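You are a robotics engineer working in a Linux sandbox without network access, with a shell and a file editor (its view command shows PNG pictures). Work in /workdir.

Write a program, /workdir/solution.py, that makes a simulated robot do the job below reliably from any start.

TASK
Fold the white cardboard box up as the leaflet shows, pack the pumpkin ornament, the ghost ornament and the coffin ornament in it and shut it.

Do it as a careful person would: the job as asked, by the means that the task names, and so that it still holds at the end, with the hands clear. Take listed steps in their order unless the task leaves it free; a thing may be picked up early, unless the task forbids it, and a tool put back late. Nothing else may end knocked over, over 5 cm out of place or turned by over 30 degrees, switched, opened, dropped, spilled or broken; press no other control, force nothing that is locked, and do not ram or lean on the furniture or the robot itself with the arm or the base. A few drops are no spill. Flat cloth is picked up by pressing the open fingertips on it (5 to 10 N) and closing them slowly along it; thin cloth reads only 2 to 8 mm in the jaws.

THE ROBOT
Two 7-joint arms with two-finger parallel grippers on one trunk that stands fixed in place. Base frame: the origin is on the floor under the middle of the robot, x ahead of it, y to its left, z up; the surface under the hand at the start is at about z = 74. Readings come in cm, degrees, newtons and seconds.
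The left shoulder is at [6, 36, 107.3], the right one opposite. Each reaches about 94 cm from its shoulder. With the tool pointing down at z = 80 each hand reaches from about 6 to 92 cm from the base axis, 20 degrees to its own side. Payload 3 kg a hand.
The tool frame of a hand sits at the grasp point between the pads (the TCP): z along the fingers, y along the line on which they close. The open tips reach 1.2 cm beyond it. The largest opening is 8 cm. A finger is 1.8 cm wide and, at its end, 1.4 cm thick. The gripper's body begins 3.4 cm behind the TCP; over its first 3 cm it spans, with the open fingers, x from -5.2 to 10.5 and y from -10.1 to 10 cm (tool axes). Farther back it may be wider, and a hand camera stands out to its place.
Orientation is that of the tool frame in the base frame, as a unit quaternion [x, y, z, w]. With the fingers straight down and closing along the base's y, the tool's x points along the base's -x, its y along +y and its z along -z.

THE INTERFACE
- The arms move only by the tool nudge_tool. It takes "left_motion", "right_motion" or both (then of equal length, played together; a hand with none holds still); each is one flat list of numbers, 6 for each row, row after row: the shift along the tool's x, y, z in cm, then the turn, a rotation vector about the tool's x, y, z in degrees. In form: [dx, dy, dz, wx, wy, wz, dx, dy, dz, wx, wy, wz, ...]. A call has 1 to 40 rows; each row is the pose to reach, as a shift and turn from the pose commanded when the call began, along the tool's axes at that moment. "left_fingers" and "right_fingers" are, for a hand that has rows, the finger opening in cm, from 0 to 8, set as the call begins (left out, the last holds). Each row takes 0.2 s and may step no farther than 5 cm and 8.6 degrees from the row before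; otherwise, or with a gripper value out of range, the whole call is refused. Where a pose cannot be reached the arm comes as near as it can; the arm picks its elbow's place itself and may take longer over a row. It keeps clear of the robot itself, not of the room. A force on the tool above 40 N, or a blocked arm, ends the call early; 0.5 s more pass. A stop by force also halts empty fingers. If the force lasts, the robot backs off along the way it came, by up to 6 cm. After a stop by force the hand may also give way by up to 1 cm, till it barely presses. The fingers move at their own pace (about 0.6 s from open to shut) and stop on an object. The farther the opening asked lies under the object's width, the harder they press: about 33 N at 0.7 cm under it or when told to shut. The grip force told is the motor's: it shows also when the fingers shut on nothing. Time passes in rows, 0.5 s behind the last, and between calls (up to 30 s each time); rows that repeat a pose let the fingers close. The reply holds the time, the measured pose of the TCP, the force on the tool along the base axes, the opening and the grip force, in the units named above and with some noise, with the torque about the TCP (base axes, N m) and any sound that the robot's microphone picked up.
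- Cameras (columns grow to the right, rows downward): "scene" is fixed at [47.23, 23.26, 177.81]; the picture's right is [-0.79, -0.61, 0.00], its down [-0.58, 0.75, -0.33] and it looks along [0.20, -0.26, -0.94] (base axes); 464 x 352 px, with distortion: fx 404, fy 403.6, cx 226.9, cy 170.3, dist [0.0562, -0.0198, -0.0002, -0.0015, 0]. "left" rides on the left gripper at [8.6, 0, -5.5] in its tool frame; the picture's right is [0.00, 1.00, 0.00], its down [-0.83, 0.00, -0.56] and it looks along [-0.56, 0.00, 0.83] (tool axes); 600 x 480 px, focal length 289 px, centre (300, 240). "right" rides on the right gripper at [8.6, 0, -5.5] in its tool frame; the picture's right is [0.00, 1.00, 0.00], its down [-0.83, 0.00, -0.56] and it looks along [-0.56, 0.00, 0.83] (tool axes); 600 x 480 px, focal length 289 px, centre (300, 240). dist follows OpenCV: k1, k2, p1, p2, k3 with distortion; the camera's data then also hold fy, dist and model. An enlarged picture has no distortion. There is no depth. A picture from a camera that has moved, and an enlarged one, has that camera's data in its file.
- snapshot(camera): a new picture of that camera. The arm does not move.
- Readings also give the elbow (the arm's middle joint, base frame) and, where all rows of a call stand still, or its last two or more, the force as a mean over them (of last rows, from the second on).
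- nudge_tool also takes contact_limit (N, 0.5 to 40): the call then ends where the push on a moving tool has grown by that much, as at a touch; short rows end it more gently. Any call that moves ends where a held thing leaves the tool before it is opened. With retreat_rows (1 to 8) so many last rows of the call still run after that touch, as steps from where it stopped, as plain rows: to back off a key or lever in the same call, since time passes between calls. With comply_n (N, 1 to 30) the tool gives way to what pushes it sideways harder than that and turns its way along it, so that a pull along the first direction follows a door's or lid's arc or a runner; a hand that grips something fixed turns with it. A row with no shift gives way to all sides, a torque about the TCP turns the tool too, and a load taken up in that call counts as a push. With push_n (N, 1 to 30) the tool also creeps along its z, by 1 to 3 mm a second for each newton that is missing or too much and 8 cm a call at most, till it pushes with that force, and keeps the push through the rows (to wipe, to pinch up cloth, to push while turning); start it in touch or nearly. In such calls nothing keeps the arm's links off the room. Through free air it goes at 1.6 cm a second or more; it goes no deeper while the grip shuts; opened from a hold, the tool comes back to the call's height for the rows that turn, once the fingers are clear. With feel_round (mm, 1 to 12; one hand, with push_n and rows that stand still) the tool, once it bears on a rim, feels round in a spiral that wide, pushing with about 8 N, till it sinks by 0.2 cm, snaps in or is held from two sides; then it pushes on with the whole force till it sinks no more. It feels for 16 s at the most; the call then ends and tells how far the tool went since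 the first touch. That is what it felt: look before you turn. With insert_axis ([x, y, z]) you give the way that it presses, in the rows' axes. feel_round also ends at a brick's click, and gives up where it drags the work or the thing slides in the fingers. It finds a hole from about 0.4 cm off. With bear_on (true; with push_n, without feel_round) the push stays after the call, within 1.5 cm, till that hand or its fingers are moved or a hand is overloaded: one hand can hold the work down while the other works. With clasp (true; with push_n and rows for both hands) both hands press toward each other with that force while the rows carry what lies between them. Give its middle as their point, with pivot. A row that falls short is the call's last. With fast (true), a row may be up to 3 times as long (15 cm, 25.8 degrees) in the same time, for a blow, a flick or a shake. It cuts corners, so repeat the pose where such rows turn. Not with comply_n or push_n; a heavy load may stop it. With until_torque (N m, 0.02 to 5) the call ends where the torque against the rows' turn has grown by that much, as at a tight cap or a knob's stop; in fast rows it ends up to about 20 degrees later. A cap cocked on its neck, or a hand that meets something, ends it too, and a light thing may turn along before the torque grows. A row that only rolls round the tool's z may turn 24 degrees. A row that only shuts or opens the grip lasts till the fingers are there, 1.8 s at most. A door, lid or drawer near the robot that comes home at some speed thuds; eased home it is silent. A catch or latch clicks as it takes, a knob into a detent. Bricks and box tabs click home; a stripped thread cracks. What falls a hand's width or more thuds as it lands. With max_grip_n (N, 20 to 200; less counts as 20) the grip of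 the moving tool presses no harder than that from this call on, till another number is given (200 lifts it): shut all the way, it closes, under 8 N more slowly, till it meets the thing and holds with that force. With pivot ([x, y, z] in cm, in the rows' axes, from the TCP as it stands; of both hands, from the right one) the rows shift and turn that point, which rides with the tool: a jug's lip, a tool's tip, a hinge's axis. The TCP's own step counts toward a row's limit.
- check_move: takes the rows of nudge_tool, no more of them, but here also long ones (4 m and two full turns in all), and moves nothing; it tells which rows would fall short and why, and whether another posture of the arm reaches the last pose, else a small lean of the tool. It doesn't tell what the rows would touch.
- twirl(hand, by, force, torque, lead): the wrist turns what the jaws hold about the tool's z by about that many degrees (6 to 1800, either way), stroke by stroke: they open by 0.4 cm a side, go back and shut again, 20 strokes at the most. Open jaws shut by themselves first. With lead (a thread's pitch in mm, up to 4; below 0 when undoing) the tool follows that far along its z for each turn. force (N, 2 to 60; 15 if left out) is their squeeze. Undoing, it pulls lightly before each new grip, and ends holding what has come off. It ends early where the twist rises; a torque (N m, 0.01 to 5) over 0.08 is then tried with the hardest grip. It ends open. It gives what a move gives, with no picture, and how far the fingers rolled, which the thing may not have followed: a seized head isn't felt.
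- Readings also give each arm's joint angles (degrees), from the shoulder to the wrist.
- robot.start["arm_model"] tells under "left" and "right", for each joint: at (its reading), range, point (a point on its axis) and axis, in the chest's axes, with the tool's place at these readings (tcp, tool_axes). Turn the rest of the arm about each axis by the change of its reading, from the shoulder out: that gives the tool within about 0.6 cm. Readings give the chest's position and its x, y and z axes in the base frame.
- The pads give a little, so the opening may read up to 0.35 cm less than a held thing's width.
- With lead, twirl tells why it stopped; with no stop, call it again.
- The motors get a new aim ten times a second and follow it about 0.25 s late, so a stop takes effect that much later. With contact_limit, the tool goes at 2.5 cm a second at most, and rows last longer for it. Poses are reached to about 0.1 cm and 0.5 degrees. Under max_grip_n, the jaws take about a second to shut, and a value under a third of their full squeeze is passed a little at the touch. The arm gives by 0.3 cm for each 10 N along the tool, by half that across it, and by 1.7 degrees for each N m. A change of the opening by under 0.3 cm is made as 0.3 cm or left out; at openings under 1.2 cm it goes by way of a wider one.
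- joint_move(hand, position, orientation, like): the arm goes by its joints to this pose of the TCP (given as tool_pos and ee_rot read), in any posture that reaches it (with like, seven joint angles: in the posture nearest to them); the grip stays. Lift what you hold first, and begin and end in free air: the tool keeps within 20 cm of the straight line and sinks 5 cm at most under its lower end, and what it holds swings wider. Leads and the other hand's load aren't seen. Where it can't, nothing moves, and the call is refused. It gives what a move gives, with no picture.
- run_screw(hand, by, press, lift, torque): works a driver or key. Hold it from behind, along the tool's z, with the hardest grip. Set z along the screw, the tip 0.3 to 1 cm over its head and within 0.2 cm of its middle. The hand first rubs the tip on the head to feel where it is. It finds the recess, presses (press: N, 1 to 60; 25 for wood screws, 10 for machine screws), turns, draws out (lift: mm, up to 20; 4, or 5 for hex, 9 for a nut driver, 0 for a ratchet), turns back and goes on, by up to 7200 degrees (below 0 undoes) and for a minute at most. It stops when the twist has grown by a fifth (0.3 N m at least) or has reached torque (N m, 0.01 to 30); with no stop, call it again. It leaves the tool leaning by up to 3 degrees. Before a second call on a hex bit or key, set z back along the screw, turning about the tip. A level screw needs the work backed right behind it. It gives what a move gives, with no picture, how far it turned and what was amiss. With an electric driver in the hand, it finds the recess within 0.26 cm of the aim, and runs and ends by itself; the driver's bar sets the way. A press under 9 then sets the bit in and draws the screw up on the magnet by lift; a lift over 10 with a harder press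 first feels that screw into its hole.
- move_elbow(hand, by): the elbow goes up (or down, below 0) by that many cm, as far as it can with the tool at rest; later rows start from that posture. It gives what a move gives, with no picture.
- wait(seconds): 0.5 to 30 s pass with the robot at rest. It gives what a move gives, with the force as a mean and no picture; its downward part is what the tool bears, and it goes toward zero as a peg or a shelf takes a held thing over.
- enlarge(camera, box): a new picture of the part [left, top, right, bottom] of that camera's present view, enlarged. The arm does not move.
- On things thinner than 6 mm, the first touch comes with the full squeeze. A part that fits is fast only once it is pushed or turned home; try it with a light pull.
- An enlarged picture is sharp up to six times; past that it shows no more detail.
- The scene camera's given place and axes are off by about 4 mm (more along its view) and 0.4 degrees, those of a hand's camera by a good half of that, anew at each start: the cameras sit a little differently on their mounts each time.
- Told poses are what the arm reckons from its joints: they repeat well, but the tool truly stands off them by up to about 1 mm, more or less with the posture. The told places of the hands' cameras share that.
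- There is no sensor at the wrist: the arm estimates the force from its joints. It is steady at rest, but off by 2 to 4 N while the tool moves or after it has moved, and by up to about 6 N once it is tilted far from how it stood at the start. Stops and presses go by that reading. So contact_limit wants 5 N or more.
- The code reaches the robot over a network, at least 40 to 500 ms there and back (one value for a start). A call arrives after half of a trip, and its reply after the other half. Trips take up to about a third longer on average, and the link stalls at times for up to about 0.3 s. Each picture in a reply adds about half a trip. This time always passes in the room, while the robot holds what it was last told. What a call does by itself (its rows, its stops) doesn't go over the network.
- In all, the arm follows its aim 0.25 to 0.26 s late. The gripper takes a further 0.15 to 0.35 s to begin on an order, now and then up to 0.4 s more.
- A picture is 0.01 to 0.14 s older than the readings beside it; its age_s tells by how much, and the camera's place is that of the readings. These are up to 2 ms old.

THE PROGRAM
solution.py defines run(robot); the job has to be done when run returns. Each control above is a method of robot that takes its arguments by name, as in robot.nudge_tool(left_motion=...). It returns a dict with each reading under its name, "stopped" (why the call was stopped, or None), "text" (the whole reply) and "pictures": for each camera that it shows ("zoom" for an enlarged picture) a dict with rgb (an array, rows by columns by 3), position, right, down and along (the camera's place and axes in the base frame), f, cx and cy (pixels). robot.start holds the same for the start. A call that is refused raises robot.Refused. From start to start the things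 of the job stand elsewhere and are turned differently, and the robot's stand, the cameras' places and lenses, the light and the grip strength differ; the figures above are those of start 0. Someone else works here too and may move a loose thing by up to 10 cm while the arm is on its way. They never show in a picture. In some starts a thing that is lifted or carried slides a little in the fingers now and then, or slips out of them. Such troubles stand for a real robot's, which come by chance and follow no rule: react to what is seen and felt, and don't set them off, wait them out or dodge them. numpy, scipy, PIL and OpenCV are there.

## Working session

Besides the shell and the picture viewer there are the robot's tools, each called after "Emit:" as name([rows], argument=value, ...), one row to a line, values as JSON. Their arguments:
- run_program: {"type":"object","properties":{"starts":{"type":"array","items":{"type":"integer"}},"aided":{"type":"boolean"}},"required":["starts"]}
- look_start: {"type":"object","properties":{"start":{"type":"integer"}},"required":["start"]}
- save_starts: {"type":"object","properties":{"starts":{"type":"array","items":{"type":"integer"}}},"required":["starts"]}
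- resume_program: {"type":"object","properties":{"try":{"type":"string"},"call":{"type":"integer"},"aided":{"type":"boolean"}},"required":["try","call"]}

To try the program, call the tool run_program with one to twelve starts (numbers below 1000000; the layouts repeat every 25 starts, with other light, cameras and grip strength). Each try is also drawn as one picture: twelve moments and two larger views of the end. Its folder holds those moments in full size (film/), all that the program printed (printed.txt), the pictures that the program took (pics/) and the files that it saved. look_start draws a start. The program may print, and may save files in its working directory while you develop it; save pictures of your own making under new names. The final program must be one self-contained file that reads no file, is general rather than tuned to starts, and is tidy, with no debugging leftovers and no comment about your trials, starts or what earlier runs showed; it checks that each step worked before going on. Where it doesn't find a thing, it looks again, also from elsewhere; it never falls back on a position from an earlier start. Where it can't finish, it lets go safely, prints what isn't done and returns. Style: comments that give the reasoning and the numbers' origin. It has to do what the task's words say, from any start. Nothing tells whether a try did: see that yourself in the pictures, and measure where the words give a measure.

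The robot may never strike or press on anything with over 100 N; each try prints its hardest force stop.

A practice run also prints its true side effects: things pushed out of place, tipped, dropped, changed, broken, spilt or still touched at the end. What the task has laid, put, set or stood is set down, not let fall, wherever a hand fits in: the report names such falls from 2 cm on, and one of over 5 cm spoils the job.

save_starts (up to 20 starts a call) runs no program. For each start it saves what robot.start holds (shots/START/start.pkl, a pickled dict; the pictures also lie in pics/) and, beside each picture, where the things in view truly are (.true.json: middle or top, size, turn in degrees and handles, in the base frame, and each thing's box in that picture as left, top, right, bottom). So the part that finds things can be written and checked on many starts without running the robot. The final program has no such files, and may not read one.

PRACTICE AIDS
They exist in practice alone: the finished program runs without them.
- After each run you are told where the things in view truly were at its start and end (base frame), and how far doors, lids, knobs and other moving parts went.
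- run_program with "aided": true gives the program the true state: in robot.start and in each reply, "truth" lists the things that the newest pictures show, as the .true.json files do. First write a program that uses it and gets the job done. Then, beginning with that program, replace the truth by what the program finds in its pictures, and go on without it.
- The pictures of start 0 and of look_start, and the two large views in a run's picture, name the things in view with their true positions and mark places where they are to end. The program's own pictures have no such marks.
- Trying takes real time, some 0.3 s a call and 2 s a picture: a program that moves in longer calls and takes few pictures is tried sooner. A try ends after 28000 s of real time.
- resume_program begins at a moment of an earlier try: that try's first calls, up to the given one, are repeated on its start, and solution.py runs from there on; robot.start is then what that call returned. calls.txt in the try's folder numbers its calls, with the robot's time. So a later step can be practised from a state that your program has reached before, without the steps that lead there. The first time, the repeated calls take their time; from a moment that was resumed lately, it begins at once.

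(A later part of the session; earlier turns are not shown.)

Emit:
run_program(starts=[138,145,147,127,128,130,104,106,107,108,109,110], aided=true)

```text
start 138: the program ran to its end; ended at 825 s after 420 calls; force stops 0; side effects: none; picture: runs/055_start138/film.png
truly, at the start (base frame, cm): white cardboard box middle [71.7, 7.2, 74.1], turned 1.0 degrees; pumpkin ornament middle [60.6, -19.1, 75.8], turned -83.0 degrees; white cardboard box inside top [71.7, 7.4, 74.3], turned 1.0 degrees; ghost ornament middle [69.2, -18.1, 75.8], turned -83.0 degrees; coffin ornament middle [77.9, -17.0, 75.8], turned -83.0 degrees; white cardboard box left back ear middle [61.5, 17.7, 74.1], turned to 0.0 degrees (shut 90.0, open 0.0); white cardboard box left side middle [61.6, 7.1, 74.1], turned to -0.0 degrees (shut 90.0, open 0.0); ornament board middle [69.2, -18.1, 74.4], turned -83.0 degrees; white cardboard box left lid wing middle [62.4, 28.2, 74.1], turned to 0.0 degrees (shut 90.0, open 0.0); white cardboard box back wall middle [71.6, 17.9, 74.1], turned to -0.0 degrees (shut 90.0, open 0.0); white cardboard box left front ear middle [61.7, -3.6, 74.1], turned to -0.0 degrees (shut 90.0, open 0.0); pumpkin lid middle [78.6, -36.5, 77.7], turned -90.0 degrees; white cardboard box inner wall middle [71.8, -8.9, 74.1], turned to 0.0 degrees (shut 90.0, open 0.0); white cardboard box lid middle [71.5, 28.0, 74.1], turned to 0.0 degrees (shut 90.0, open 0.0); white cardboard box front wall middle [71.8, -3.4, 74.1], turned to -0.0 degrees (shut 90.0, open 0.0); white cardboard box wall top middle [71.8, -6.2, 74.1], turned to -0.0 degrees (shut 90.0, open 0.0)
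truly, at the end (base frame, cm): white cardboard box middle [63.8, 0.5, 74.2], turned 0.0 degrees; pumpkin ornament middle [60.6, -19.1, 75.8], turned -83.0 degrees; white cardboard box inside top [63.8, 0.7, 74.3], turned 0.0 degrees; ghost ornament middle [69.2, -18.1, 75.8], turned -83.0 degrees; coffin ornament middle [77.9, -17.0, 75.8], turned -83.0 degrees; white cardboard box left lid wing middle [56.8, 21.5, 76.0], turned to 94.9 degrees (shut 90.0, open 0.0); white cardboard box lid flap middle [63.8, 30.9, 74.2], turned to 0.0 degrees (shut 90.0, open 0.0); white cardboard box lid middle [63.8, 21.2, 74.1], turned to 0.0 degrees (shut 90.0, open 0.0); folded orange t-shirt middle [70.6, 54.6, 77.1], turned -89.0 degrees; folded orange t-shirt middle [71.6, 55.0, 75.0], turned -91.0 degrees
truly, parts that move: white cardboard box left back ear turns from 90 (shut) to 0 (open) degrees: 0 at the start, -10.5 to 158.5 on the way, 90.2 at the end; white cardboard box left side turns from 90 (shut) to 0 (open) degrees: -0 at the start, -0 to 141.2 on the way, 89.1 at the end; white cardboard box left lid wing turns from 90 (shut) to 0 (open) degrees: 0 at the start, 0 to 161.5 on the way, 94.9 at the end; white cardboard box back wall turns from 90 (shut) to 0 (open) degrees: -0 at the start, -0.4 to 0.1 on the way, -0 at the end; white cardboard box left front ear turns from 90 (shut) to 0 (open) degrees: -0 at the start, -10.3 to 160.3 on the way, 89.6 at the end; white cardboard box inner wall turns from 90 (shut) to 0 (open) degrees: 0 at the start, 0 to 106.8 on the way, 90.9 at the end; white cardboard box lid turns from 90 (shut) to 0 (open) degrees: 0 at the start, 0 to 0.1 on the way, 0 at the end; white cardboard box front wall turns from 90 (shut)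 to 0 (open) degrees: -0 at the start, -0 to 90.8 on the way, 89.4 at the end

start 145: the program ran to its end; ended at 935 s after 386 calls; force stops 0; side effects: none; picture: runs/055_start145/film.png
truly, at the start (base frame, cm): white cardboard box middle [68.1, 6.1, 74.1], turned 43.0 degrees; pumpkin ornament middle [78.6, -20.7, 75.8], turned 91.0 degrees; white cardboard box inside top [68.0, 6.2, 74.3], turned 43.0 degrees; ghost ornament middle [70.0, -20.9, 75.8], turned 91.0 degrees; coffin ornament middle [61.2, -21.0, 75.8], turned 91.0 degrees; white cardboard box back wall middle [60.8, 13.8, 74.1], turned to -0.0 degrees (shut 90.0, open 0.0); white cardboard box right back ear middle [68.2, 20.7, 74.1], turned to 0.0 degrees (shut 90.0, open 0.0); white cardboard box left back ear middle [53.5, 6.9, 74.1], turned to 0.0 degrees (shut 90.0, open 0.0); white cardboard box lid middle [53.9, 21.2, 74.1], turned to -0.0 degrees (shut 90.0, open 0.0); ornament board middle [70.0, -20.9, 74.4], turned 91.0 degrees; white cardboard box right lid wing middle [60.3, 27.6, 74.1], turned to 0.0 degrees (shut 90.0, open 0.0); white cardboard box left lid wing middle [47.1, 15.2, 74.1], turned to 0.0 degrees (shut 90.0, open 0.0); pumpkin lid middle [78.6, -36.5, 77.7], turned -90.0 degrees; white cardboard box right side middle [75.5, 13.0, 74.1], turned to -0.0 degrees (shut 90.0, open 0.0); white cardboard box left side middle [60.7, -0.9, 74.1], turned to 0.0 degrees (shut 90.0, open 0.0); white cardboard box lid flap middle [47.3, 28.2, 74.1], turned to -0.0 degrees (shut 90.0, open 0.0)
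truly, at the end (base frame, cm): white cardboard box middle [63.4, -3.1, 74.2], turned 0.0 degrees; pumpkin ornament middle [78.6, -20.7, 75.8], turned 91.0 degrees; white cardboard box inside top [63.4, -2.9, 74.3], turned 0.0 degrees; ghost ornament middle [70.0, -20.9, 75.8], turned 91.0 degrees; coffin ornament middle [61.2, -21.0, 75.8], turned 91.0 degrees; white cardboard box left lid wing middle [56.3, 18.0, 76.0], turned to 95.9 degrees (shut 90.0, open 0.0); white cardboard box lid flap middle [63.3, 27.3, 74.2], turned to 0.1 degrees (shut 90.0, open 0.0); folded orange t-shirt middle [70.6, 54.6, 77.1], turned -89.0 degrees; white cardboard box lid middle [63.4, 17.7, 74.1], turned to 0.0 degrees (shut 90.0, open 0.0); white cardboard box left front ear middle [58.6, -10.9, 76.6], turned to 89.6 degrees (shut 90.0, open 0.0); folded orange t-shirt middle [71.6, 55.0, 75.0], turned -91.0 degrees; white cardboard box wall top middle [63.4, -10.9, 79.1], turned to 89.7 degrees (shut 90.0, open 0.0)
truly, parts that move: white cardboard box back wall turns from 90 (shut) to 0 (open) degrees: -0 at the start, -0.1 to 0.1 on the way, -0 at the end; white cardboard box right back ear turns from 90 (shut) to 0 (open) degrees: 0 at the start, -9.9 to 157.5 on the way, 90.9 at the end; white cardboard box left back ear turns from 90 (shut) to 0 (open) degrees: 0 at the start, -11 to 158.3 on the way, 91.1 at the end; white cardboard box lid turns from 90 (shut) to 0 (open) degrees: -0 at the start, -0 to 0.3 on the way, 0 at the end; white cardboard box right lid wing turns from 90 (shut) to 0 (open) degrees: 0 at the start, 0 to 1.1 on the way, 0.1 at the end; white cardboard box left lid wing turns from 90 (shut) to 0 (open) degrees: 0 at the start, 0 to 162.4 on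 the way, 95.9 at the end; white cardboard box right side turns from 90 (shut) to 0 (open) degrees: -0 at the start, -0 to 140.9 on the way, 89.2 at the end; white cardboard box left side turns from 90 (shut) to 0 (open) degrees: 0 at the start, 0 to 141.4 on the way, 89.2 at the end

start 147: the program ran to its end; ended at 678 s after 307 calls; force stops 0; side effects: order box on the floor; picture: runs/055_start147/film.png
truly, at the start (base frame, cm): white cardboard box middle [71.0, 11.6, 74.1], turned 18.0 degrees; pumpkin ornament middle [64.0, -24.3, 75.8], turned -68.0 degrees; white cardboard box inside top [70.9, 11.8, 74.3], turned 18.0 degrees; ghost ornament middle [72.0, -21.2, 75.8], turned -68.0 degrees; coffin ornament middle [80.2, -17.9, 75.8], turned -68.0 degrees; white cardboard box back wall middle [67.6, 21.7, 74.1], turned to -0.0 degrees (shut 90.0, open 0.0); white cardboard box left back ear middle [58.0, 18.4, 74.1], turned to 0.0 degrees (shut 90.0, open 0.0); white cardboard box left side middle [61.4, 8.4, 74.1], turned to -0.0 degrees (shut 90.0, open 0.0); white cardboard box lid middle [64.4, 31.3, 74.1], turned to 0.0 degrees (shut 90.0, open 0.0); white cardboard box right back ear middle [77.2, 24.8, 74.1], turned to 0.0 degrees (shut 90.0, open 0.0); white cardboard box left lid wing middle [55.7, 28.7, 74.1], turned to 0.0 degrees (shut 90.0, open 0.0); white cardboard box right side middle [80.6, 14.8, 74.1], turned to -0.0 degrees (shut 90.0, open 0.0); white cardboard box right lid wing middle [72.9, 34.5, 74.1], turned to 0.0 degrees (shut 90.0, open 0.0); white cardboard box front wall middle [74.3, 1.5, 74.1], turned to -0.0 degrees (shut 90.0, open 0.0); white cardboard box left front ear middle [64.8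, -1.8, 74.1], turned to -0.0 degrees (shut 90.0, open 0.0); white cardboard box wall top middle [75.2, -1.1, 74.1], turned to -0.0 degrees (shut 90.0, open 0.0)
truly, at the end (base frame, cm): white cardboard box middle [62.8, -22.7, 0.2], turned 120.0 degrees; pumpkin ornament middle [64.0, -24.3, 75.8], turned -68.0 degrees; white cardboard box inside top [62.6, -22.8, 0.3], turned 120.0 degrees; ghost ornament middle [72.0, -21.2, 75.8], turned -68.0 degrees; coffin ornament middle [80.2, -17.9, 75.8], turned -68.0 degrees; folded orange t-shirt middle [70.6, 54.6, 77.1], turned -89.0 degrees; folded orange t-shirt middle [71.6, 55.0, 75.0], turned -91.0 degrees
truly, parts that move: white cardboard box back wall turns from 90 (shut) to 0 (open) degrees: -0 at the start, -5.6 to 1.2 on the way, -0.3 at the end; white cardboard box left back ear turns from 90 (shut) to 0 (open) degrees: 0 at the start, -12.5 to 159.1 on the way, 90.9 at the end; white cardboard box left side turns from 90 (shut) to 0 (open) degrees: -0 at the start, -0 to 142.1 on the way, 87.9 at the end; white cardboard box lid turns from 90 (shut) to 0 (open) degrees: 0 at the start, 0 to 1 on the way, 0.2 at the end; white cardboard box right back ear turns from 90 (shut) to 0 (open) degrees: 0 at the start, -8.2 to 156.8 on the way, 89.6 at the end; white cardboard box left lid wing turns from 90 (shut) to 0 (open) degrees: 0 at the start, 0 to 0 on the way, 0 at the end; white cardboard box right side turns from 90 (shut) to 0 (open) degrees: -0 at the start, -0 to 140 on the way, 87.9 at the end; white cardboard box right lid wing turns from 90 (shut) to 0 (open) degrees: 0 at the start, 0 to 0 on the way, 0 at the end

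start 127: the program ran to its end; ended at 1203 s after 541 calls; force stops 0; side effects: none; picture: runs/055_start127/film.png
truly, at the start (base frame, cm): white cardboard box middle [69.0, 23.3, 74.1], turned -180.0 degrees; pumpkin ornament middle [58.4, -17.4, 75.8], turned -107.0 degrees; white cardboard box inside top [69.0, 23.1, 74.3], turned -180.0 degrees; ghost ornament middle [66.6, -19.9, 75.8], turned -107.0 degrees; coffin ornament middle [75.1, -22.4, 75.8], turned -107.0 degrees; white cardboard box right side middle [58.9, 23.3, 74.1], turned to -0.0 degrees (shut 90.0, open 0.0); ornament board middle [66.6, -19.9, 74.4], turned -107.0 degrees; white cardboard box right back ear middle [59.0, 12.7, 74.1], turned to 0.0 degrees (shut 90.0, open 0.0); white cardboard box right front ear middle [58.9, 34.0, 74.1], turned to -0.0 degrees (shut 90.0, open 0.0); pumpkin lid middle [78.6, -36.5, 77.7], turned -90.0 degrees; white cardboard box front wall middle [69.0, 33.9, 74.1], turned to -0.0 degrees (shut 90.0, open 0.0); white cardboard box back wall middle [69.0, 12.6, 74.1], turned to -0.0 degrees (shut 90.0, open 0.0); white cardboard box wall top middle [69.0, 36.7, 74.1], turned to -0.0 degrees (shut 90.0, open 0.0); white cardboard box inner wall middle [69.0, 39.4, 74.1], turned to 0.0 degrees (shut 90.0, open 0.0); white cardboard box right lid wing middle [60.0, 2.2, 74.1], turned to 0.0 degrees (shut 90.0, open 0.0); white cardboard box lid flap middle [69.1, -7.1, 74.1], turned to 0.0 degrees (shut 90.0, open 0.0)
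truly, at the end (base frame, cm): white cardboard box middle [59.0, 20.6, 74.1], turned 180.0 degrees; white cardboard box inside top [59.0, 20.5, 74.3], turned 180.0 degrees; white cardboard box wall top middle [59.0, 28.5, 79.1], turned to 86.4 degrees (shut 90.0, open 0.0); white cardboard box front wall middle [59.0, 28.8, 76.6], turned to 89.4 degrees (shut 90.0, open 0.0); white cardboard box right side middle [51.3, 20.7, 76.6], turned to 89.5 degrees (shut 90.0, open 0.0); white cardboard box inner wall middle [59.0, 28.1, 76.7], turned to 92.7 degrees (shut 90.0, open 0.0); white cardboard box right lid wing middle [51.7, 20.3, 76.9], turned to 89.5 degrees (shut 90.0, open 0.0); white cardboard box lid flap middle [59.0, 27.7, 76.6], turned to 86.3 degrees (shut 90.0, open 0.0); white cardboard box lid middle [59.0, 20.0, 78.8], turned to 93.6 degrees (shut 90.0, open 0.0); folded orange t-shirt middle [70.6, 54.6, 77.1], turned -89.0 degrees; white cardboard box left side middle [66.6, 20.6, 76.6], turned to 89.5 degrees (shut 90.0, open 0.0); white cardboard box back wall middle [58.9, 12.4, 76.6], turned to 88.2 degrees (shut 90.0, open 0.0); folded orange t-shirt middle [71.6, 55.0, 75.0], turned -91.0 degrees; ornament board middle [66.6, -19.9, 74.4], turned -107.0 degrees
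truly, parts that move: white cardboard box right side turns from 90 (shut) to 0 (open) degrees: -0 at the start, -0 to 142.6 on the way, 89.5 at the end; white cardboard box right back ear turns from 90 (shut) to 0 (open) degrees: 0 at the start, -13.6 to 159.5 on the way, 89.5 at the end; white cardboard box right front ear turns from 90 (shut) to 0 (open) degrees: -0 at the start, -13.4 to 158.9 on the way, 89.6 at the end; white cardboard box front wall turns from 90 (shut) to 0 (open) degrees: -0 at the start, -0 to 90.6 on the way, 89.4 at the end; white cardboard box back wall turns from 90 (shut) to 0 (open) degrees: -0 at the start, -0.3 to 90.5 on the way, 88.2 at the end; white cardboard box wall top turns from 90 (shut) to 0 (open) degrees: -0 at the start, -0 to 89.3 on the way, 86.4 at the end; white cardboard box inner wall turns from 90 (shut) to 0 (open) degrees: 0 at the start, 0 to 107.1 on the way, 92.7 at the end; white cardboard box right lid wing turns from 90 (shut) to 0 (open) degrees: 0 at the start, 0 to 161.8 on the way, 89.5 at the end

start 128: the program ran to its end; ended at 758 s after 386 calls; force stops 0; side effects: none; picture: runs/055_start128/film.png
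truly, at the start (base frame, cm): white cardboard box middle [72.1, 22.9, 74.1], turned 167.0 degrees; pumpkin ornament middle [58.2, -18.2, 75.8], turned -101.0 degrees; white cardboard box inside top [72.1, 22.8, 74.3], turned 167.0 degrees; ghost ornament middle [66.7, -19.9, 75.8], turned -101.0 degrees; coffin ornament middle [75.3, -21.6, 75.8], turned -101.0 degrees; ornament board middle [66.7, -19.9, 74.4], turned -101.0 degrees; white cardboard box lid flap middle [65.3, -6.6, 74.1], turned to 0.0 degrees (shut 90.0, open 0.0); white cardboard box right side middle [62.3, 25.2, 74.1], turned to -0.0 degrees (shut 90.0, open 0.0); white cardboard box right back ear middle [59.9, 14.9, 74.1], turned to 0.0 degrees (shut 90.0, open 0.0); white cardboard box back wall middle [69.7, 12.6, 74.1], turned to -0.0 degrees (shut 90.0, open 0.0); white cardboard box right front ear middle [64.7, 35.7, 74.1], turned to -0.0 degrees (shut 90.0, open 0.0); white cardboard box right lid wing middle [58.5, 4.5, 74.1], turned to 0.0 degrees (shut 90.0, open 0.0); white cardboard box lid middle [67.5, 2.7, 74.1], turned to 0.0 degrees (shut 90.0, open 0.0); white cardboard box front wall middle [74.5, 33.3, 74.1], turned to -0.0 degrees (shut 90.0, open 0.0); white cardboard box wall top middle [75.1, 36.0, 74.1], turned to -0.0 degrees (shut 90.0, open 0.0); white cardboard box left side middle [82.0, 20.7, 74.1], turned to -0.0 degrees (shut 90.0, open 0.0)
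truly, at the end (base frame, cm): white cardboard box middle [63.7, 24.0, 74.2], turned 180.0 degrees; pumpkin ornament middle [58.2, -18.2, 75.8], turned -101.0 degrees; white cardboard box inside top [63.7, 23.8, 74.3], turned 180.0 degrees; ghost ornament middle [66.7, -19.9, 75.8], turned -101.0 degrees; coffin ornament middle [75.3, -21.6, 75.8], turned -101.0 degrees; white cardboard box right front ear middle [59.0, 31.9, 76.6], turned to 89.6 degrees (shut 90.0, open 0.0); white cardboard box right side middle [56.0, 24.1, 76.6], turned to 89.2 degrees (shut 90.0, open 0.0); white cardboard box wall top middle [63.7, 31.9, 79.1], turned to 87.7 degrees (shut 90.0, open 0.0); white cardboard box front wall middle [63.7, 32.2, 76.6], turned to 89.4 degrees (shut 90.0, open 0.0); white cardboard box inner wall middle [63.7, 31.5, 76.7], turned to 91.5 degrees (shut 90.0, open 0.0); white cardboard box right back ear middle [58.7, 16.2, 76.6], turned to 90.5 degrees (shut 90.0, open 0.0); folded orange t-shirt middle [70.6, 54.6, 77.1], turned -89.0 degrees; folded orange t-shirt middle [71.6, 55.0, 75.0], turned -91.0 degrees; ornament board middle [66.7, -19.9, 74.4], turned -101.0 degrees; white cardboard box left side middle [71.4, 24.0, 76.6], turned to 89.2 degrees (shut 90.0, open 0.0)
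truly, parts that move: white cardboard box lid flap turns from 90 (shut) to 0 (open) degrees: 0 at the start, 0 to 0 on the way, 0 at the end; white cardboard box right side turns from 90 (shut) to 0 (open) degrees: -0 at the start, -0 to 141.6 on the way, 89.2 at the end; white cardboard box right back ear turns from 90 (shut) to 0 (open) degrees: 0 at the start, -11.4 to 158.8 on the way, 90.5 at the end; white cardboard box back wall turns from 90 (shut) to 0 (open) degrees: -0 at the start, -0.2 to 0.3 on the way, -0 at the end; white cardboard box right front ear turns from 90 (shut) to 0 (open) degrees: -0 at the start, -11.1 to 159 on the way, 89.6 at the end; white cardboard box right lid wing turns from 90 (shut) to 0 (open) degrees: 0 at the start, 0 to 161.3 on the way, 94.8 at the end; white cardboard box lid turns from 90 (shut) to 0 (open) degrees: 0 at the start, 0 to 0.3 on the way, 0 at the end; white cardboard box front wall turns from 90 (shut) to 0 (open) degrees: -0 at the start, -0 to 90.6 on the way, 89.4 at the end

start 130: the program ran to its end; ended at 612 s after 306 calls; force stops 0; side effects: order box on the floor; picture: runs/055_start130/film.png
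truly, at the start (base frame, cm): white cardboard box middle [69.8, 8.2, 74.1], turned -169.0 degrees; pumpkin ornament middle [58.4, -28.7, 75.8], turned -103.0 degrees; white cardboard box inside top [69.8, 8.0, 74.3], turned -169.0 degrees; ghost ornament middle [66.7, -30.6, 75.8], turned -103.0 degrees; coffin ornament middle [75.3, -32.6, 75.8], turned -103.0 degrees; white cardboard box right side middle [59.9, 6.2, 74.1], turned to -0.0 degrees (shut 90.0, open 0.0); white cardboard box right front ear middle [57.8, 16.7, 74.1], turned to -0.0 degrees (shut 90.0, open 0.0); white cardboard box right back ear middle [62.0, -4.2, 74.1], turned to 0.0 degrees (shut 90.0, open 0.0); white cardboard box front wall middle [67.7, 18.6, 74.1], turned to -0.0 degrees (shut 90.0, open 0.0); ornament board middle [66.7, -30.6, 74.4], turned -103.0 degrees; white cardboard box wall top middle [67.2, 21.3, 74.1], turned to -0.0 degrees (shut 90.0, open 0.0); white cardboard box back wall middle [71.9, -2.2, 74.1], turned to -0.0 degrees (shut 90.0, open 0.0); white cardboard box inner wall middle [66.6, 24.0, 74.1], turned to 0.0 degrees (shut 90.0, open 0.0); white cardboard box right lid wing middle [65.0, -14.2, 74.1], turned to 0.0 degrees (shut 90.0, open 0.0); white cardboard box left side middle [79.7, 10.2, 74.1], turned to -0.0 degrees (shut 90.0, open 0.0); white cardboard box lid middle [73.9, -12.1, 74.1], turned to 0.0 degrees (shut 90.0, open 0.0)
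truly, at the end (base frame, cm): white cardboard box middle [35.9, 39.0, 0.2], turned 98.0 degrees; pumpkin ornament middle [58.4, -28.7, 75.8], turned -103.0 degrees; white cardboard box inside top [35.8, 39.0, 0.3], turned 98.0 degrees; ghost ornament middle [66.7, -30.6, 75.8], turned -103.0 degrees; coffin ornament middle [75.3, -32.6, 75.8], turned -103.0 degrees; ornament board middle [66.7, -30.6, 74.4], turned -103.0 degrees; folded orange t-shirt middle [70.8, 44.5, 77.1], turned -88.0 degrees; folded orange t-shirt middle [71.6, 45.0, 75.0], turned -91.0 degrees
truly, parts that move: white cardboard box right side turns from 90 (shut) to 0 (open) degrees: -0 at the start, -0 to 142.7 on the way, 87.8 at the end; white cardboard box right front ear turns from 90 (shut) to 0 (open) degrees: -0 at the start, -13.5 to 158 on the way, 89.3 at the end; white cardboard box right back ear turns from 90 (shut) to 0 (open) degrees: 0 at the start, -13.8 to 157.2 on the way, 89.5 at the end; white cardboard box front wall turns from 90 (shut) to 0 (open) degrees: -0 at the start, -0 to 90.6 on the way, 86.6 at the end; white cardboard box wall top turns from 90 (shut) to 0 (open) degrees: -0 at the start, -0 to 73.7 on the way, 55.7 at the end; white cardboard box back wall turns from 90 (shut) to 0 (open) degrees: -0 at the start, -10.6 to 1 on the way, -0 at the end; white cardboard box inner wall turns from 90 (shut) to 0 (open) degrees: 0 at the start, 0 to 107.2 on the way, 88 at the end; white cardboard box right lid wing turns from 90 (shut) to 0 (open) degrees: 0 at the start, 0 to 0 on the way, 0 at the end

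start 104: the program ran to its end; ended at 1023 s after 545 calls; force stops 0; side effects: none; picture: runs/055_start104/film.png
truly, at the start (base frame, cm): white cardboard box middle [71.7, 18.3, 74.1], turned 173.0 degrees; pumpkin ornament middle [60.1, -21.9, 75.8], turned -80.0 degrees; white cardboard box inside top [71.6, 18.1, 74.3], turned 173.0 degrees; ghost ornament middle [68.5, -20.4, 75.8], turned -80.0 degrees; coffin ornament middle [77.2, -19.0, 75.8], turned -80.0 degrees; white cardboard box right side middle [61.6, 19.5, 74.1], turned to -0.0 degrees (shut 90.0, open 0.0); ornament board middle [68.5, -20.4, 74.4], turned -80.0 degrees; white cardboard box right front ear middle [62.9, 30.1, 74.1], turned to -0.0 degrees (shut 90.0, open 0.0); white cardboard box right back ear middle [60.4, 9.0, 74.1], turned to 0.0 degrees (shut 90.0, open 0.0); pumpkin lid middle [78.6, -36.5, 77.7], turned -90.0 degrees; white cardboard box lid flap middle [68.0, -11.9, 74.1], turned to 0.0 degrees (shut 90.0, open 0.0); white cardboard box front wall middle [73.0, 28.8, 74.1], turned to -0.0 degrees (shut 90.0, open 0.0); white cardboard box wall top middle [73.3, 31.6, 74.1], turned to -0.0 degrees (shut 90.0, open 0.0); white cardboard box back wall middle [70.4, 7.7, 74.1], turned to -0.0 degrees (shut 90.0, open 0.0); white cardboard box right lid wing middle [60.1, -1.5, 74.1], turned to 0.0 degrees (shut 90.0, open 0.0); white cardboard box inner wall middle [73.6, 34.3, 74.1], turned to 0.0 degrees (shut 90.0, open 0.0)
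truly, at the end (base frame, cm): white cardboard box middle [58.9, 17.9, 74.1], turned 180.0 degrees; white cardboard box inside top [58.9, 17.8, 74.3], turned 180.0 degrees; white cardboard box wall top middle [58.9, 25.8, 79.1], turned to 88.8 degrees (shut 90.0, open 0.0); white cardboard box front wall middle [58.9, 26.1, 76.6], turned to 89.4 degrees (shut 90.0, open 0.0); white cardboard box inner wall middle [58.9, 25.4, 76.6], turned to 90.3 degrees (shut 90.0, open 0.0); white cardboard box lid flap middle [58.9, 25.0, 76.5], turned to 86.1 degrees (shut 90.0, open 0.0); white cardboard box right side middle [51.2, 18.0, 76.6], turned to 89.5 degrees (shut 90.0, open 0.0); white cardboard box right lid wing middle [51.7, 17.6, 76.9], turned to 89.6 degrees (shut 90.0, open 0.0); white cardboard box lid middle [58.9, 17.3, 78.8], turned to 93.8 degrees (shut 90.0, open 0.0); folded orange t-shirt middle [70.6, 54.5, 77.1], turned -89.0 degrees; white cardboard box left side middle [66.6, 17.9, 76.6], turned to 89.5 degrees (shut 90.0, open 0.0); folded orange t-shirt middle [71.6, 54.9, 75.0], turned -91.0 degrees; white cardboard box back wall middle [58.9, 9.7, 76.6], turned to 88.3 degrees (shut 90.0, open 0.0); ornament board middle [68.5, -20.4, 74.4], turned -80.0 degrees
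truly, parts that move: white cardboard box right side turns from 90 (shut) to 0 (open) degrees: -0 at the start, -0 to 141.4 on the way, 89.5 at the end; white cardboard box right front ear turns from 90 (shut) to 0 (open) degrees: -0 at the start, -10.8 to 159.3 on the way, 89.6 at the end; white cardboard box right back ear turns from 90 (shut) to 0 (open) degrees: 0 at the start, -11.1 to 157 on the way, 89.5 at the end; white cardboard box lid flap turns from 90 (shut) to 0 (open) degrees: 0 at the start, 0 to 108.1 on the way, 86.1 at the end; white cardboard box front wall turns from 90 (shut) to 0 (open) degrees: -0 at the start, -0 to 90.6 on the way, 89.4 at the end; white cardboard box wall top turns from 90 (shut) to 0 (open) degrees: -0 at the start, -0 to 96.4 on the way, 88.8 at the end; white cardboard box back wall turns from 90 (shut) to 0 (open) degrees: -0 at the start, -0.2 to 90.5 on the way, 88.3 at the end; white cardboard box right lid wing turns from 90 (shut) to 0 (open) degrees: 0 at the start, 0 to 161.9 on the way, 89.6 at the end

start 106: the program ran to its end; ended at 1188 s after 542 calls; force stops 0; side effects: none; picture: runs/055_start106/film.png
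truly, at the start (base frame, cm): white cardboard box middle [69.9, 18.0, 74.1], turned -175.0 degrees; pumpkin ornament middle [61.1, -19.3, 75.8], turned -95.0 degrees; white cardboard box inside top [69.9, 17.8, 74.3], turned -175.0 degrees; ghost ornament middle [69.6, -20.1, 75.8], turned -95.0 degrees; coffin ornament middle [78.4, -20.9, 75.8], turned -95.0 degrees; white cardboard box right side middle [59.8, 17.1, 74.1], turned to -0.0 degrees (shut 90.0, open 0.0); white cardboard box right back ear middle [60.8, 6.5, 74.1], turned to 0.0 degrees (shut 90.0, open 0.0); ornament board middle [69.6, -20.1, 74.4], turned -95.0 degrees; pumpkin lid middle [78.6, -36.5, 77.7], turned -90.0 degrees; white cardboard box right front ear middle [58.8, 27.8, 74.1], turned to -0.0 degrees (shut 90.0, open 0.0); white cardboard box back wall middle [70.8, 7.4, 74.1], turned to -0.0 degrees (shut 90.0, open 0.0); white cardboard box right lid wing middle [62.7, -3.8, 74.1], turned to 0.0 degrees (shut 90.0, open 0.0); white cardboard box front wall middle [68.9, 28.5, 74.1], turned to -0.0 degrees (shut 90.0, open 0.0); plywood bat middle [85.8, -36.5, 77.6], turned -90.0 degrees; white cardboard box lid flap middle [72.6, -12.3, 74.1], turned to 0.0 degrees (shut 90.0, open 0.0); white cardboard box wall top middle [68.7, 31.3, 74.1], turned to -0.0 degrees (shut 90.0, open 0.0)
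truly, at the end (base frame, cm): white cardboard box inside top [59.0, 18.2, 74.3], turned -180.0 degrees; white cardboard box wall top middle [59.0, 26.3, 79.1], turned to 88.9 degrees (shut 90.0, open 0.0); white cardboard box front wall middle [59.0, 26.6, 76.6], turned to 89.4 degrees (shut 90.0, open 0.0); white cardboard box lid flap middle [59.0, 25.4, 76.6], turned to 85.5 degrees (shut 90.0, open 0.0); white cardboard box right side middle [51.4, 18.4, 76.6], turned to 89.5 degrees (shut 90.0, open 0.0); white cardboard box right lid wing middle [51.8, 17.9, 76.9], turned to 89.8 degrees (shut 90.0, open 0.0); white cardboard box lid middle [59.0, 17.7, 78.8], turned to 94.2 degrees (shut 90.0, open 0.0); folded orange t-shirt middle [70.6, 54.6, 77.1], turned -89.0 degrees; white cardboard box left side middle [66.7, 18.4, 76.6], turned to 89.5 degrees (shut 90.0, open 0.0); folded orange t-shirt middle [71.6, 55.0, 75.0], turned -91.0 degrees; white cardboard box back wall middle [59.1, 10.1, 76.6], turned to 87.6 degrees (shut 90.0, open 0.0)
truly, parts that move: white cardboard box right side turns from 90 (shut) to 0 (open) degrees: -0 at the start, -0 to 142.9 on the way, 89.5 at the end; white cardboard box right back ear turns from 90 (shut) to 0 (open) degrees: 0 at the start, -14.1 to 156.8 on the way, 89.4 at the end; white cardboard box right front ear turns from 90 (shut) to 0 (open) degrees: -0 at the start, -13.9 to 159.1 on the way, 89.6 at the end; white cardboard box back wall turns from 90 (shut) to 0 (open) degrees: -0 at the start, -0.2 to 90.5 on the way, 87.6 at the end; white cardboard box right lid wing turns from 90 (shut) to 0 (open) degrees: 0 at the start, 0 to 162.2 on the way, 89.8 at the end; white cardboard box front wall turns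 from 90 (shut) to 0 (open) degrees: -0 at the start, -0 to 90.6 on the way, 89.4 at the end; white cardboard box lid flap turns from 90 (shut) to 0 (open) degrees: 0 at the start, 0 to 111.3 on the way, 85.5 at the end; white cardboard box wall top turns from 90 (shut) to 0 (open) degrees: -0 at the start, -0 to 98.1 on the way, 88.9 at the end

start 107: the program ran to its end; ended at 626 s after 307 calls; force stops 0; side effects: none; picture: runs/055_start107/film.png
truly, at the start (base frame, cm): white cardboard box middle [67.4, 16.0, 74.1], turned -173.0 degrees; pumpkin ornament middle [60.8, -21.3, 75.8], turned -88.0 degrees; white cardboard box inside top [67.4, 15.9, 74.3], turned -173.0 degrees; ghost ornament middle [69.4, -21.1, 75.8], turned -88.0 degrees; coffin ornament middle [78.2, -20.8, 75.8], turned -88.0 degrees; white cardboard box right side middle [57.3, 14.8, 74.1], turned to -0.0 degrees (shut 90.0, open 0.0); white cardboard box right front ear middle [56.1, 25.5, 74.1], turned to -0.0 degrees (shut 90.0, open 0.0); ornament board middle [69.4, -21.1, 74.4], turned -88.0 degrees; white cardboard box front wall middle [66.1, 26.6, 74.1], turned to -0.0 degrees (shut 90.0, open 0.0); white cardboard box right back ear middle [58.6, 4.3, 74.1], turned to 0.0 degrees (shut 90.0, open 0.0); white cardboard box wall top middle [65.8, 29.3, 74.1], turned to -0.0 degrees (shut 90.0, open 0.0); white cardboard box inner wall middle [65.4, 32.1, 74.1], turned to 0.0 degrees (shut 90.0, open 0.0); white cardboard box lid flap middle [71.0, -14.1, 74.1], turned to 0.0 degrees (shut 90.0, open 0.0); white cardboard box right lid wing middle [60.9, -6.0, 74.1], turned to 0.0 degrees (shut 90.0, open 0.0); white cardboard box back wall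 middle [68.7, 5.5, 74.1], turned to -0.0 degrees (shut 90.0, open 0.0); pumpkin lid middle [78.6, -36.5, 77.7], turned -90.0 degrees
truly, at the end (base frame, cm): pumpkin ornament middle [60.8, -21.3, 75.8], turned -88.0 degrees; ghost ornament middle [69.4, -21.1, 75.8], turned -88.0 degrees; coffin ornament middle [78.2, -20.8, 75.8], turned -88.0 degrees; folded orange t-shirt middle [70.6, 54.6, 77.1], turned -89.0 degrees; folded orange t-shirt middle [71.6, 55.0, 75.0], turned -91.0 degrees
truly, parts that move: white cardboard box right side turns from 90 (shut) to 0 (open) degrees: -0 at the start, -0 to 143.5 on the way, 87.8 at the end; white cardboard box right front ear turns from 90 (shut) to 0 (open) degrees: -0 at the start, -15.6 to 158.3 on the way, 88.6 at the end; white cardboard box front wall turns from 90 (shut) to 0 (open) degrees: -0 at the start, -0 to 90.7 on the way, 52.4 at the end; white cardboard box right back ear turns from 90 (shut) to 0 (open) degrees: 0 at the start, -16.2 to 157 on the way, 89.7 at the end; white cardboard box wall top turns from 90 (shut) to 0 (open) degrees: -0 at the start, -0 to 81.6 on the way, 44.6 at the end; white cardboard box inner wall turns from 90 (shut) to 0 (open) degrees: 0 at the start, 0 to 107.2 on the way, 56.8 at the end; white cardboard box lid flap turns from 90 (shut) to 0 (open) degrees: 0 at the start, 0 to 0 on the way, 0 at the end; white cardboard box right lid wing turns from 90 (shut) to 0 (open) degrees: 0 at the start, 0 to 0 on the way, 0 at the end

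start 108: the program ran to its end; ended at 1103 s after 549 calls; force stops 0; side effects: none; picture: runs/055_start108/film.png
truly, at the start (base frame, cm): white cardboard box middle [66.5, 21.2, 74.1], turned 166.0 degrees; pumpkin ornament middle [57.8, -22.3, 75.8], turned -79.0 degrees; white cardboard box inside top [66.5, 21.0, 74.3], turned 166.0 degrees; ghost ornament middle [66.2, -20.7, 75.8], turned -79.0 degrees; coffin ornament middle [74.9, -19.1, 75.8], turned -79.0 degrees; ornament board middle [66.2, -20.7, 74.4], turned -79.0 degrees; pumpkin lid middle [78.6, -36.5, 77.7], turned -90.0 degrees; white cardboard box right side middle [56.7, 23.6, 74.1], turned to -0.0 degrees (shut 90.0, open 0.0); white cardboard box right front ear middle [59.2, 34.0, 74.1], turned to -0.0 degrees (shut 90.0, open 0.0); plywood bat middle [85.8, -36.5, 77.6], turned -90.0 degrees; white cardboard box front wall middle [69.0, 31.5, 74.1], turned to -0.0 degrees (shut 90.0, open 0.0); white cardboard box right back ear middle [54.2, 13.3, 74.1], turned to 0.0 degrees (shut 90.0, open 0.0); white cardboard box lid flap middle [59.4, -8.3, 74.1], turned to 0.0 degrees (shut 90.0, open 0.0); white cardboard box wall top middle [69.6, 34.2, 74.1], turned to -0.0 degrees (shut 90.0, open 0.0); white cardboard box inner wall middle [70.3, 36.9, 74.1], turned to 0.0 degrees (shut 90.0, open 0.0); hopper parts board middle [87.6, -36.5, 75.0], turned -90.0 degrees
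truly, at the end (base frame, cm): white cardboard box inside top [59.1, 18.1, 74.3], turned -180.0 degrees; white cardboard box wall top middle [59.0, 26.1, 79.1], turned to 88.6 degrees (shut 90.0, open 0.0); white cardboard box front wall middle [59.0, 26.4, 76.6], turned to 89.4 degrees (shut 90.0, open 0.0); white cardboard box inner wall middle [59.0, 25.7, 76.6], turned to 90.5 degrees (shut 90.0, open 0.0); white cardboard box lid flap middle [59.1, 25.3, 76.6], turned to 86.0 degrees (shut 90.0, open 0.0); white cardboard box right side middle [51.4, 18.2, 76.6], turned to 89.5 degrees (shut 90.0, open 0.0); white cardboard box right lid wing middle [51.9, 17.8, 76.9], turned to 90.0 degrees (shut 90.0, open 0.0); white cardboard box lid middle [59.1, 17.6, 78.8], turned to 93.8 degrees (shut 90.0, open 0.0); folded orange t-shirt middle [70.6, 54.5, 77.1], turned -89.0 degrees; white cardboard box left lid wing middle [66.2, 17.9, 76.9], turned to 93.6 degrees (shut 90.0, open 0.0); ornament board middle [66.2, -20.7, 74.4], turned -79.0 degrees; white cardboard box left side middle [66.8, 18.3, 76.6], turned to 89.5 degrees (shut 90.0, open 0.0); folded orange t-shirt middle [71.6, 54.9, 75.0], turned -91.0 degrees; white cardboard box back wall middle [59.1, 10.0, 76.6], turned to 88.0 degrees (shut 90.0, open 0.0)
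truly, parts that move: white cardboard box right side turns from 90 (shut) to 0 (open) degrees: -0 at the start, -0 to 142.6 on the way, 89.5 at the end; white cardboard box right front ear turns from 90 (shut) to 0 (open) degrees: -0 at the start, -13.3 to 160.6 on the way, 89.6 at the end; white cardboard box front wall turns from 90 (shut) to 0 (open) degrees: -0 at the start, -0 to 90.6 on the way, 89.4 at the end; white cardboard box right back ear turns from 90 (shut) to 0 (open) degrees: 0 at the start, -13.5 to 158.1 on the way, 89.5 at the end; white cardboard box lid flap turns from 90 (shut) to 0 (open) degrees: 0 at the start, 0 to 108.2 on the way, 86 at the end; white cardboard box wall top turns from 90 (shut) to 0 (open) degrees: -0 at the start, -0 to 97.9 on the way, 88.6 at the end; white cardboard box inner wall turns from 90 (shut) to 0 (open) degrees: 0 at the start, 0 to 106.2 on the way, 90.5 at the end; white cardboard box left lid wing turns from 90 (shut) to 0 (open) degrees: 0 at the start, 0 to 159.7 on the way, 93.6 at the end

start 109: the program ran to its end; ended at 1103 s after 559 calls; force stops 0; side effects: none; picture: runs/055_start109/film.png
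truly, at the start (base frame, cm): white cardboard box middle [70.4, 23.5, 74.1], turned 171.0 degrees; pumpkin ornament middle [64.3, -22.5, 75.8], turned -87.0 degrees; white cardboard box inside top [70.4, 23.4, 74.3], turned 171.0 degrees; ghost ornament middle [72.9, -22.0, 75.8], turned -87.0 degrees; coffin ornament middle [81.7, -21.5, 75.8], turned -87.0 degrees; white cardboard box right back ear middle [58.8, 14.7, 74.1], turned to 0.0 degrees (shut 90.0, open 0.0); white cardboard box right lid wing middle [58.2, 4.2, 74.1], turned to 0.0 degrees (shut 90.0, open 0.0); white cardboard box right side middle [60.4, 25.1, 74.1], turned to -0.0 degrees (shut 90.0, open 0.0); white cardboard box back wall middle [68.8, 13.0, 74.1], turned to -0.0 degrees (shut 90.0, open 0.0); white cardboard box lid middle [67.2, 3.0, 74.1], turned to 0.0 degrees (shut 90.0, open 0.0); white cardboard box right front ear middle [62.1, 35.7, 74.1], turned to -0.0 degrees (shut 90.0, open 0.0); white cardboard box lid flap middle [65.7, -6.5, 74.1], turned to 0.0 degrees (shut 90.0, open 0.0); ornament board middle [72.9, -22.0, 74.4], turned -87.0 degrees; white cardboard box left back ear middle [78.8, 11.5, 74.1], turned to 0.0 degrees (shut 90.0, open 0.0); white cardboard box left lid wing middle [76.1, 1.3, 74.1], turned to 0.0 degrees (shut 90.0, open 0.0); white cardboard box front wall middle [72.1, 34.0, 74.1], turned to -0.0 degrees (shut 90.0, open 0.0)
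truly, at the end (base frame, cm): white cardboard box inside top [61.3, 15.4, 74.3], turned -180.0 degrees; white cardboard box wall top middle [61.2, 23.4, 79.1], turned to 88.6 degrees (shut 90.0, open 0.0); white cardboard box front wall middle [61.2, 23.8, 76.6], turned to 89.4 degrees (shut 90.0, open 0.0); white cardboard box inner wall middle [61.2, 23.1, 76.6], turned to 90.6 degrees (shut 90.0, open 0.0); white cardboard box lid flap middle [61.2, 22.6, 76.5], turned to 85.1 degrees (shut 90.0, open 0.0); white cardboard box right side middle [53.6, 15.6, 76.6], turned to 89.6 degrees (shut 90.0, open 0.0); white cardboard box right lid wing middle [54.0, 15.1, 76.9], turned to 89.5 degrees (shut 90.0, open 0.0); white cardboard box lid middle [61.3, 14.9, 78.8], turned to 94.6 degrees (shut 90.0, open 0.0); folded orange t-shirt middle [70.6, 54.5, 77.1], turned -89.0 degrees; folded orange t-shirt middle [71.6, 54.9, 75.0], turned -91.0 degrees
truly, parts that move: white cardboard box right back ear turns from 90 (shut) to 0 (open) degrees: 0 at the start, -12.8 to 155.7 on the way, 89.6 at the end; white cardboard box right lid wing turns from 90 (shut) to 0 (open) degrees: 0 at the start, 0 to 162.5 on the way, 89.5 at the end; white cardboard box right side turns from 90 (shut) to 0 (open) degrees: -0 at the start, -0 to 142.2 on the way, 89.6 at the end; white cardboard box back wall turns from 90 (shut) to 0 (open) degrees: -0 at the start, -0.2 to 90.5 on the way, 87.6 at the end; white cardboard box lid turns from 90 (shut) to 0 (open) degrees: 0 at the start, -0.7 to 94.6 on the way, 94.6 at the end; white cardboard box right front ear turns from 90 (shut) to 0 (open) degrees: -0 at the start, -12.6 to 158.9 on the way, 89.6 at the end; white cardboard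 box lid flap turns from 90 (shut) to 0 (open) degrees: 0 at the start, 0 to 108.4 on the way, 85.1 at the end; white cardboard box left back ear turns from 90 (shut) to 0 (open) degrees: 0 at the start, -9.6 to 158.4 on the way, 89.5 at the end

start 110: the program ran to its end; ended at 269 s after 127 calls; force stops 0; side effects: none; picture: runs/055_start110/film.png
truly, at the start (base frame, cm): white cardboard box middle [74.2, 13.9, 74.1], turned 156.0 degrees; pumpkin ornament middle [64.1, -22.3, 75.8], turned -95.0 degrees; white cardboard box inside top [74.1, 13.7, 74.3], turned 156.0 degrees; ghost ornament middle [72.7, -23.1, 75.8], turned -95.0 degrees; coffin ornament middle [81.4, -23.8, 75.8], turned -95.0 degrees; white cardboard box right side middle [65.0, 18.1, 74.1], turned to -0.0 degrees (shut 90.0, open 0.0); white cardboard box right back ear middle [60.6, 8.4, 74.1], turned to 0.0 degrees (shut 90.0, open 0.0); white cardboard box right front ear middle [69.4, 27.8, 74.1], turned to -0.0 degrees (shut 90.0, open 0.0); white cardboard box back wall middle [69.8, 4.2, 74.1], turned to -0.0 degrees (shut 90.0, open 0.0); white cardboard box front wall middle [78.6, 23.6, 74.1], turned to -0.0 degrees (shut 90.0, open 0.0); white cardboard box lid flap middle [61.6, -13.8, 74.1], turned to 0.0 degrees (shut 90.0, open 0.0); white cardboard box right lid wing middle [57.2, -1.5, 74.1], turned to 0.0 degrees (shut 90.0, open 0.0); white cardboard box wall top middle [79.7, 26.1, 74.1], turned to -0.0 degrees (shut 90.0, open 0.0); ornament board middle [72.7, -23.1, 74.4], turned -95.0 degrees; white cardboard box inner wall middle [80.8, 28.6, 74.1], turned to 0.0 degrees (shut 90.0, open 0.0); white cardboard box lid middle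 [65.6, -5.0, 74.1], turned to 0.0 degrees (shut 90.0, open 0.0)
truly, at the end (base frame, cm): white cardboard box middle [74.2, 13.7, 74.2], turned 155.0 degrees; pumpkin ornament middle [64.1, -22.3, 75.8], turned -95.0 degrees; white cardboard box inside top [74.1, 13.6, 74.3], turned 155.0 degrees; ghost ornament middle [72.7, -23.1, 75.8], turned -95.0 degrees; coffin ornament middle [81.4, -23.8, 75.8], turned -95.0 degrees; folded orange t-shirt middle [70.6, 54.6, 77.1], turned -89.0 degrees; white cardboard box right front ear middle [69.5, 27.7, 74.4], turned to -0.0 degrees (shut 90.0, open 0.0); folded orange t-shirt middle [71.6, 55.0, 75.0], turned -91.0 degrees; white cardboard box right side middle [65.0, 18.0, 74.4], turned to 5.4 degrees (shut 90.0, open 0.0); white cardboard box lid flap middle [61.5, -13.8, 74.1], turned to -0.0 degrees (shut 90.0, open 0.0)
truly, parts that move: white cardboard box right side turns from 90 (shut) to 0 (open) degrees: -0 at the start, -0 to 5.4 on the way, 5.4 at the end; white cardboard box right back ear turns from 90 (shut) to 0 (open) degrees: 0 at the start, 0 to 0 on the way, 0 at the end; white cardboard box right front ear turns from 90 (shut) to 0 (open) degrees: -0 at the start, -0 to -0 on the way, -0 at the end; white cardboard box back wall turns from 90 (shut) to 0 (open) degrees: -0 at the start, -0 to -0 on the way, -0 at the end; white cardboard box front wall turns from 90 (shut) to 0 (open) degrees: -0 at the start, -0 to -0 on the way, 0 at the end; white cardboard box lid flap turns from 90 (shut) to 0 (open) degrees: 0 at the start, 0 to 0 on the way, -0 at the end; white cardboard box right lid wing turns from 90 (shut) to 0 (open) degrees: 0 at the start, 0 to 0 on the way, 0 at the end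; white cardboard box wall top turns from 90 (shut) to 0 (open) degrees: -0 at the start, -0 to -0 on the way, 0 at the end
```

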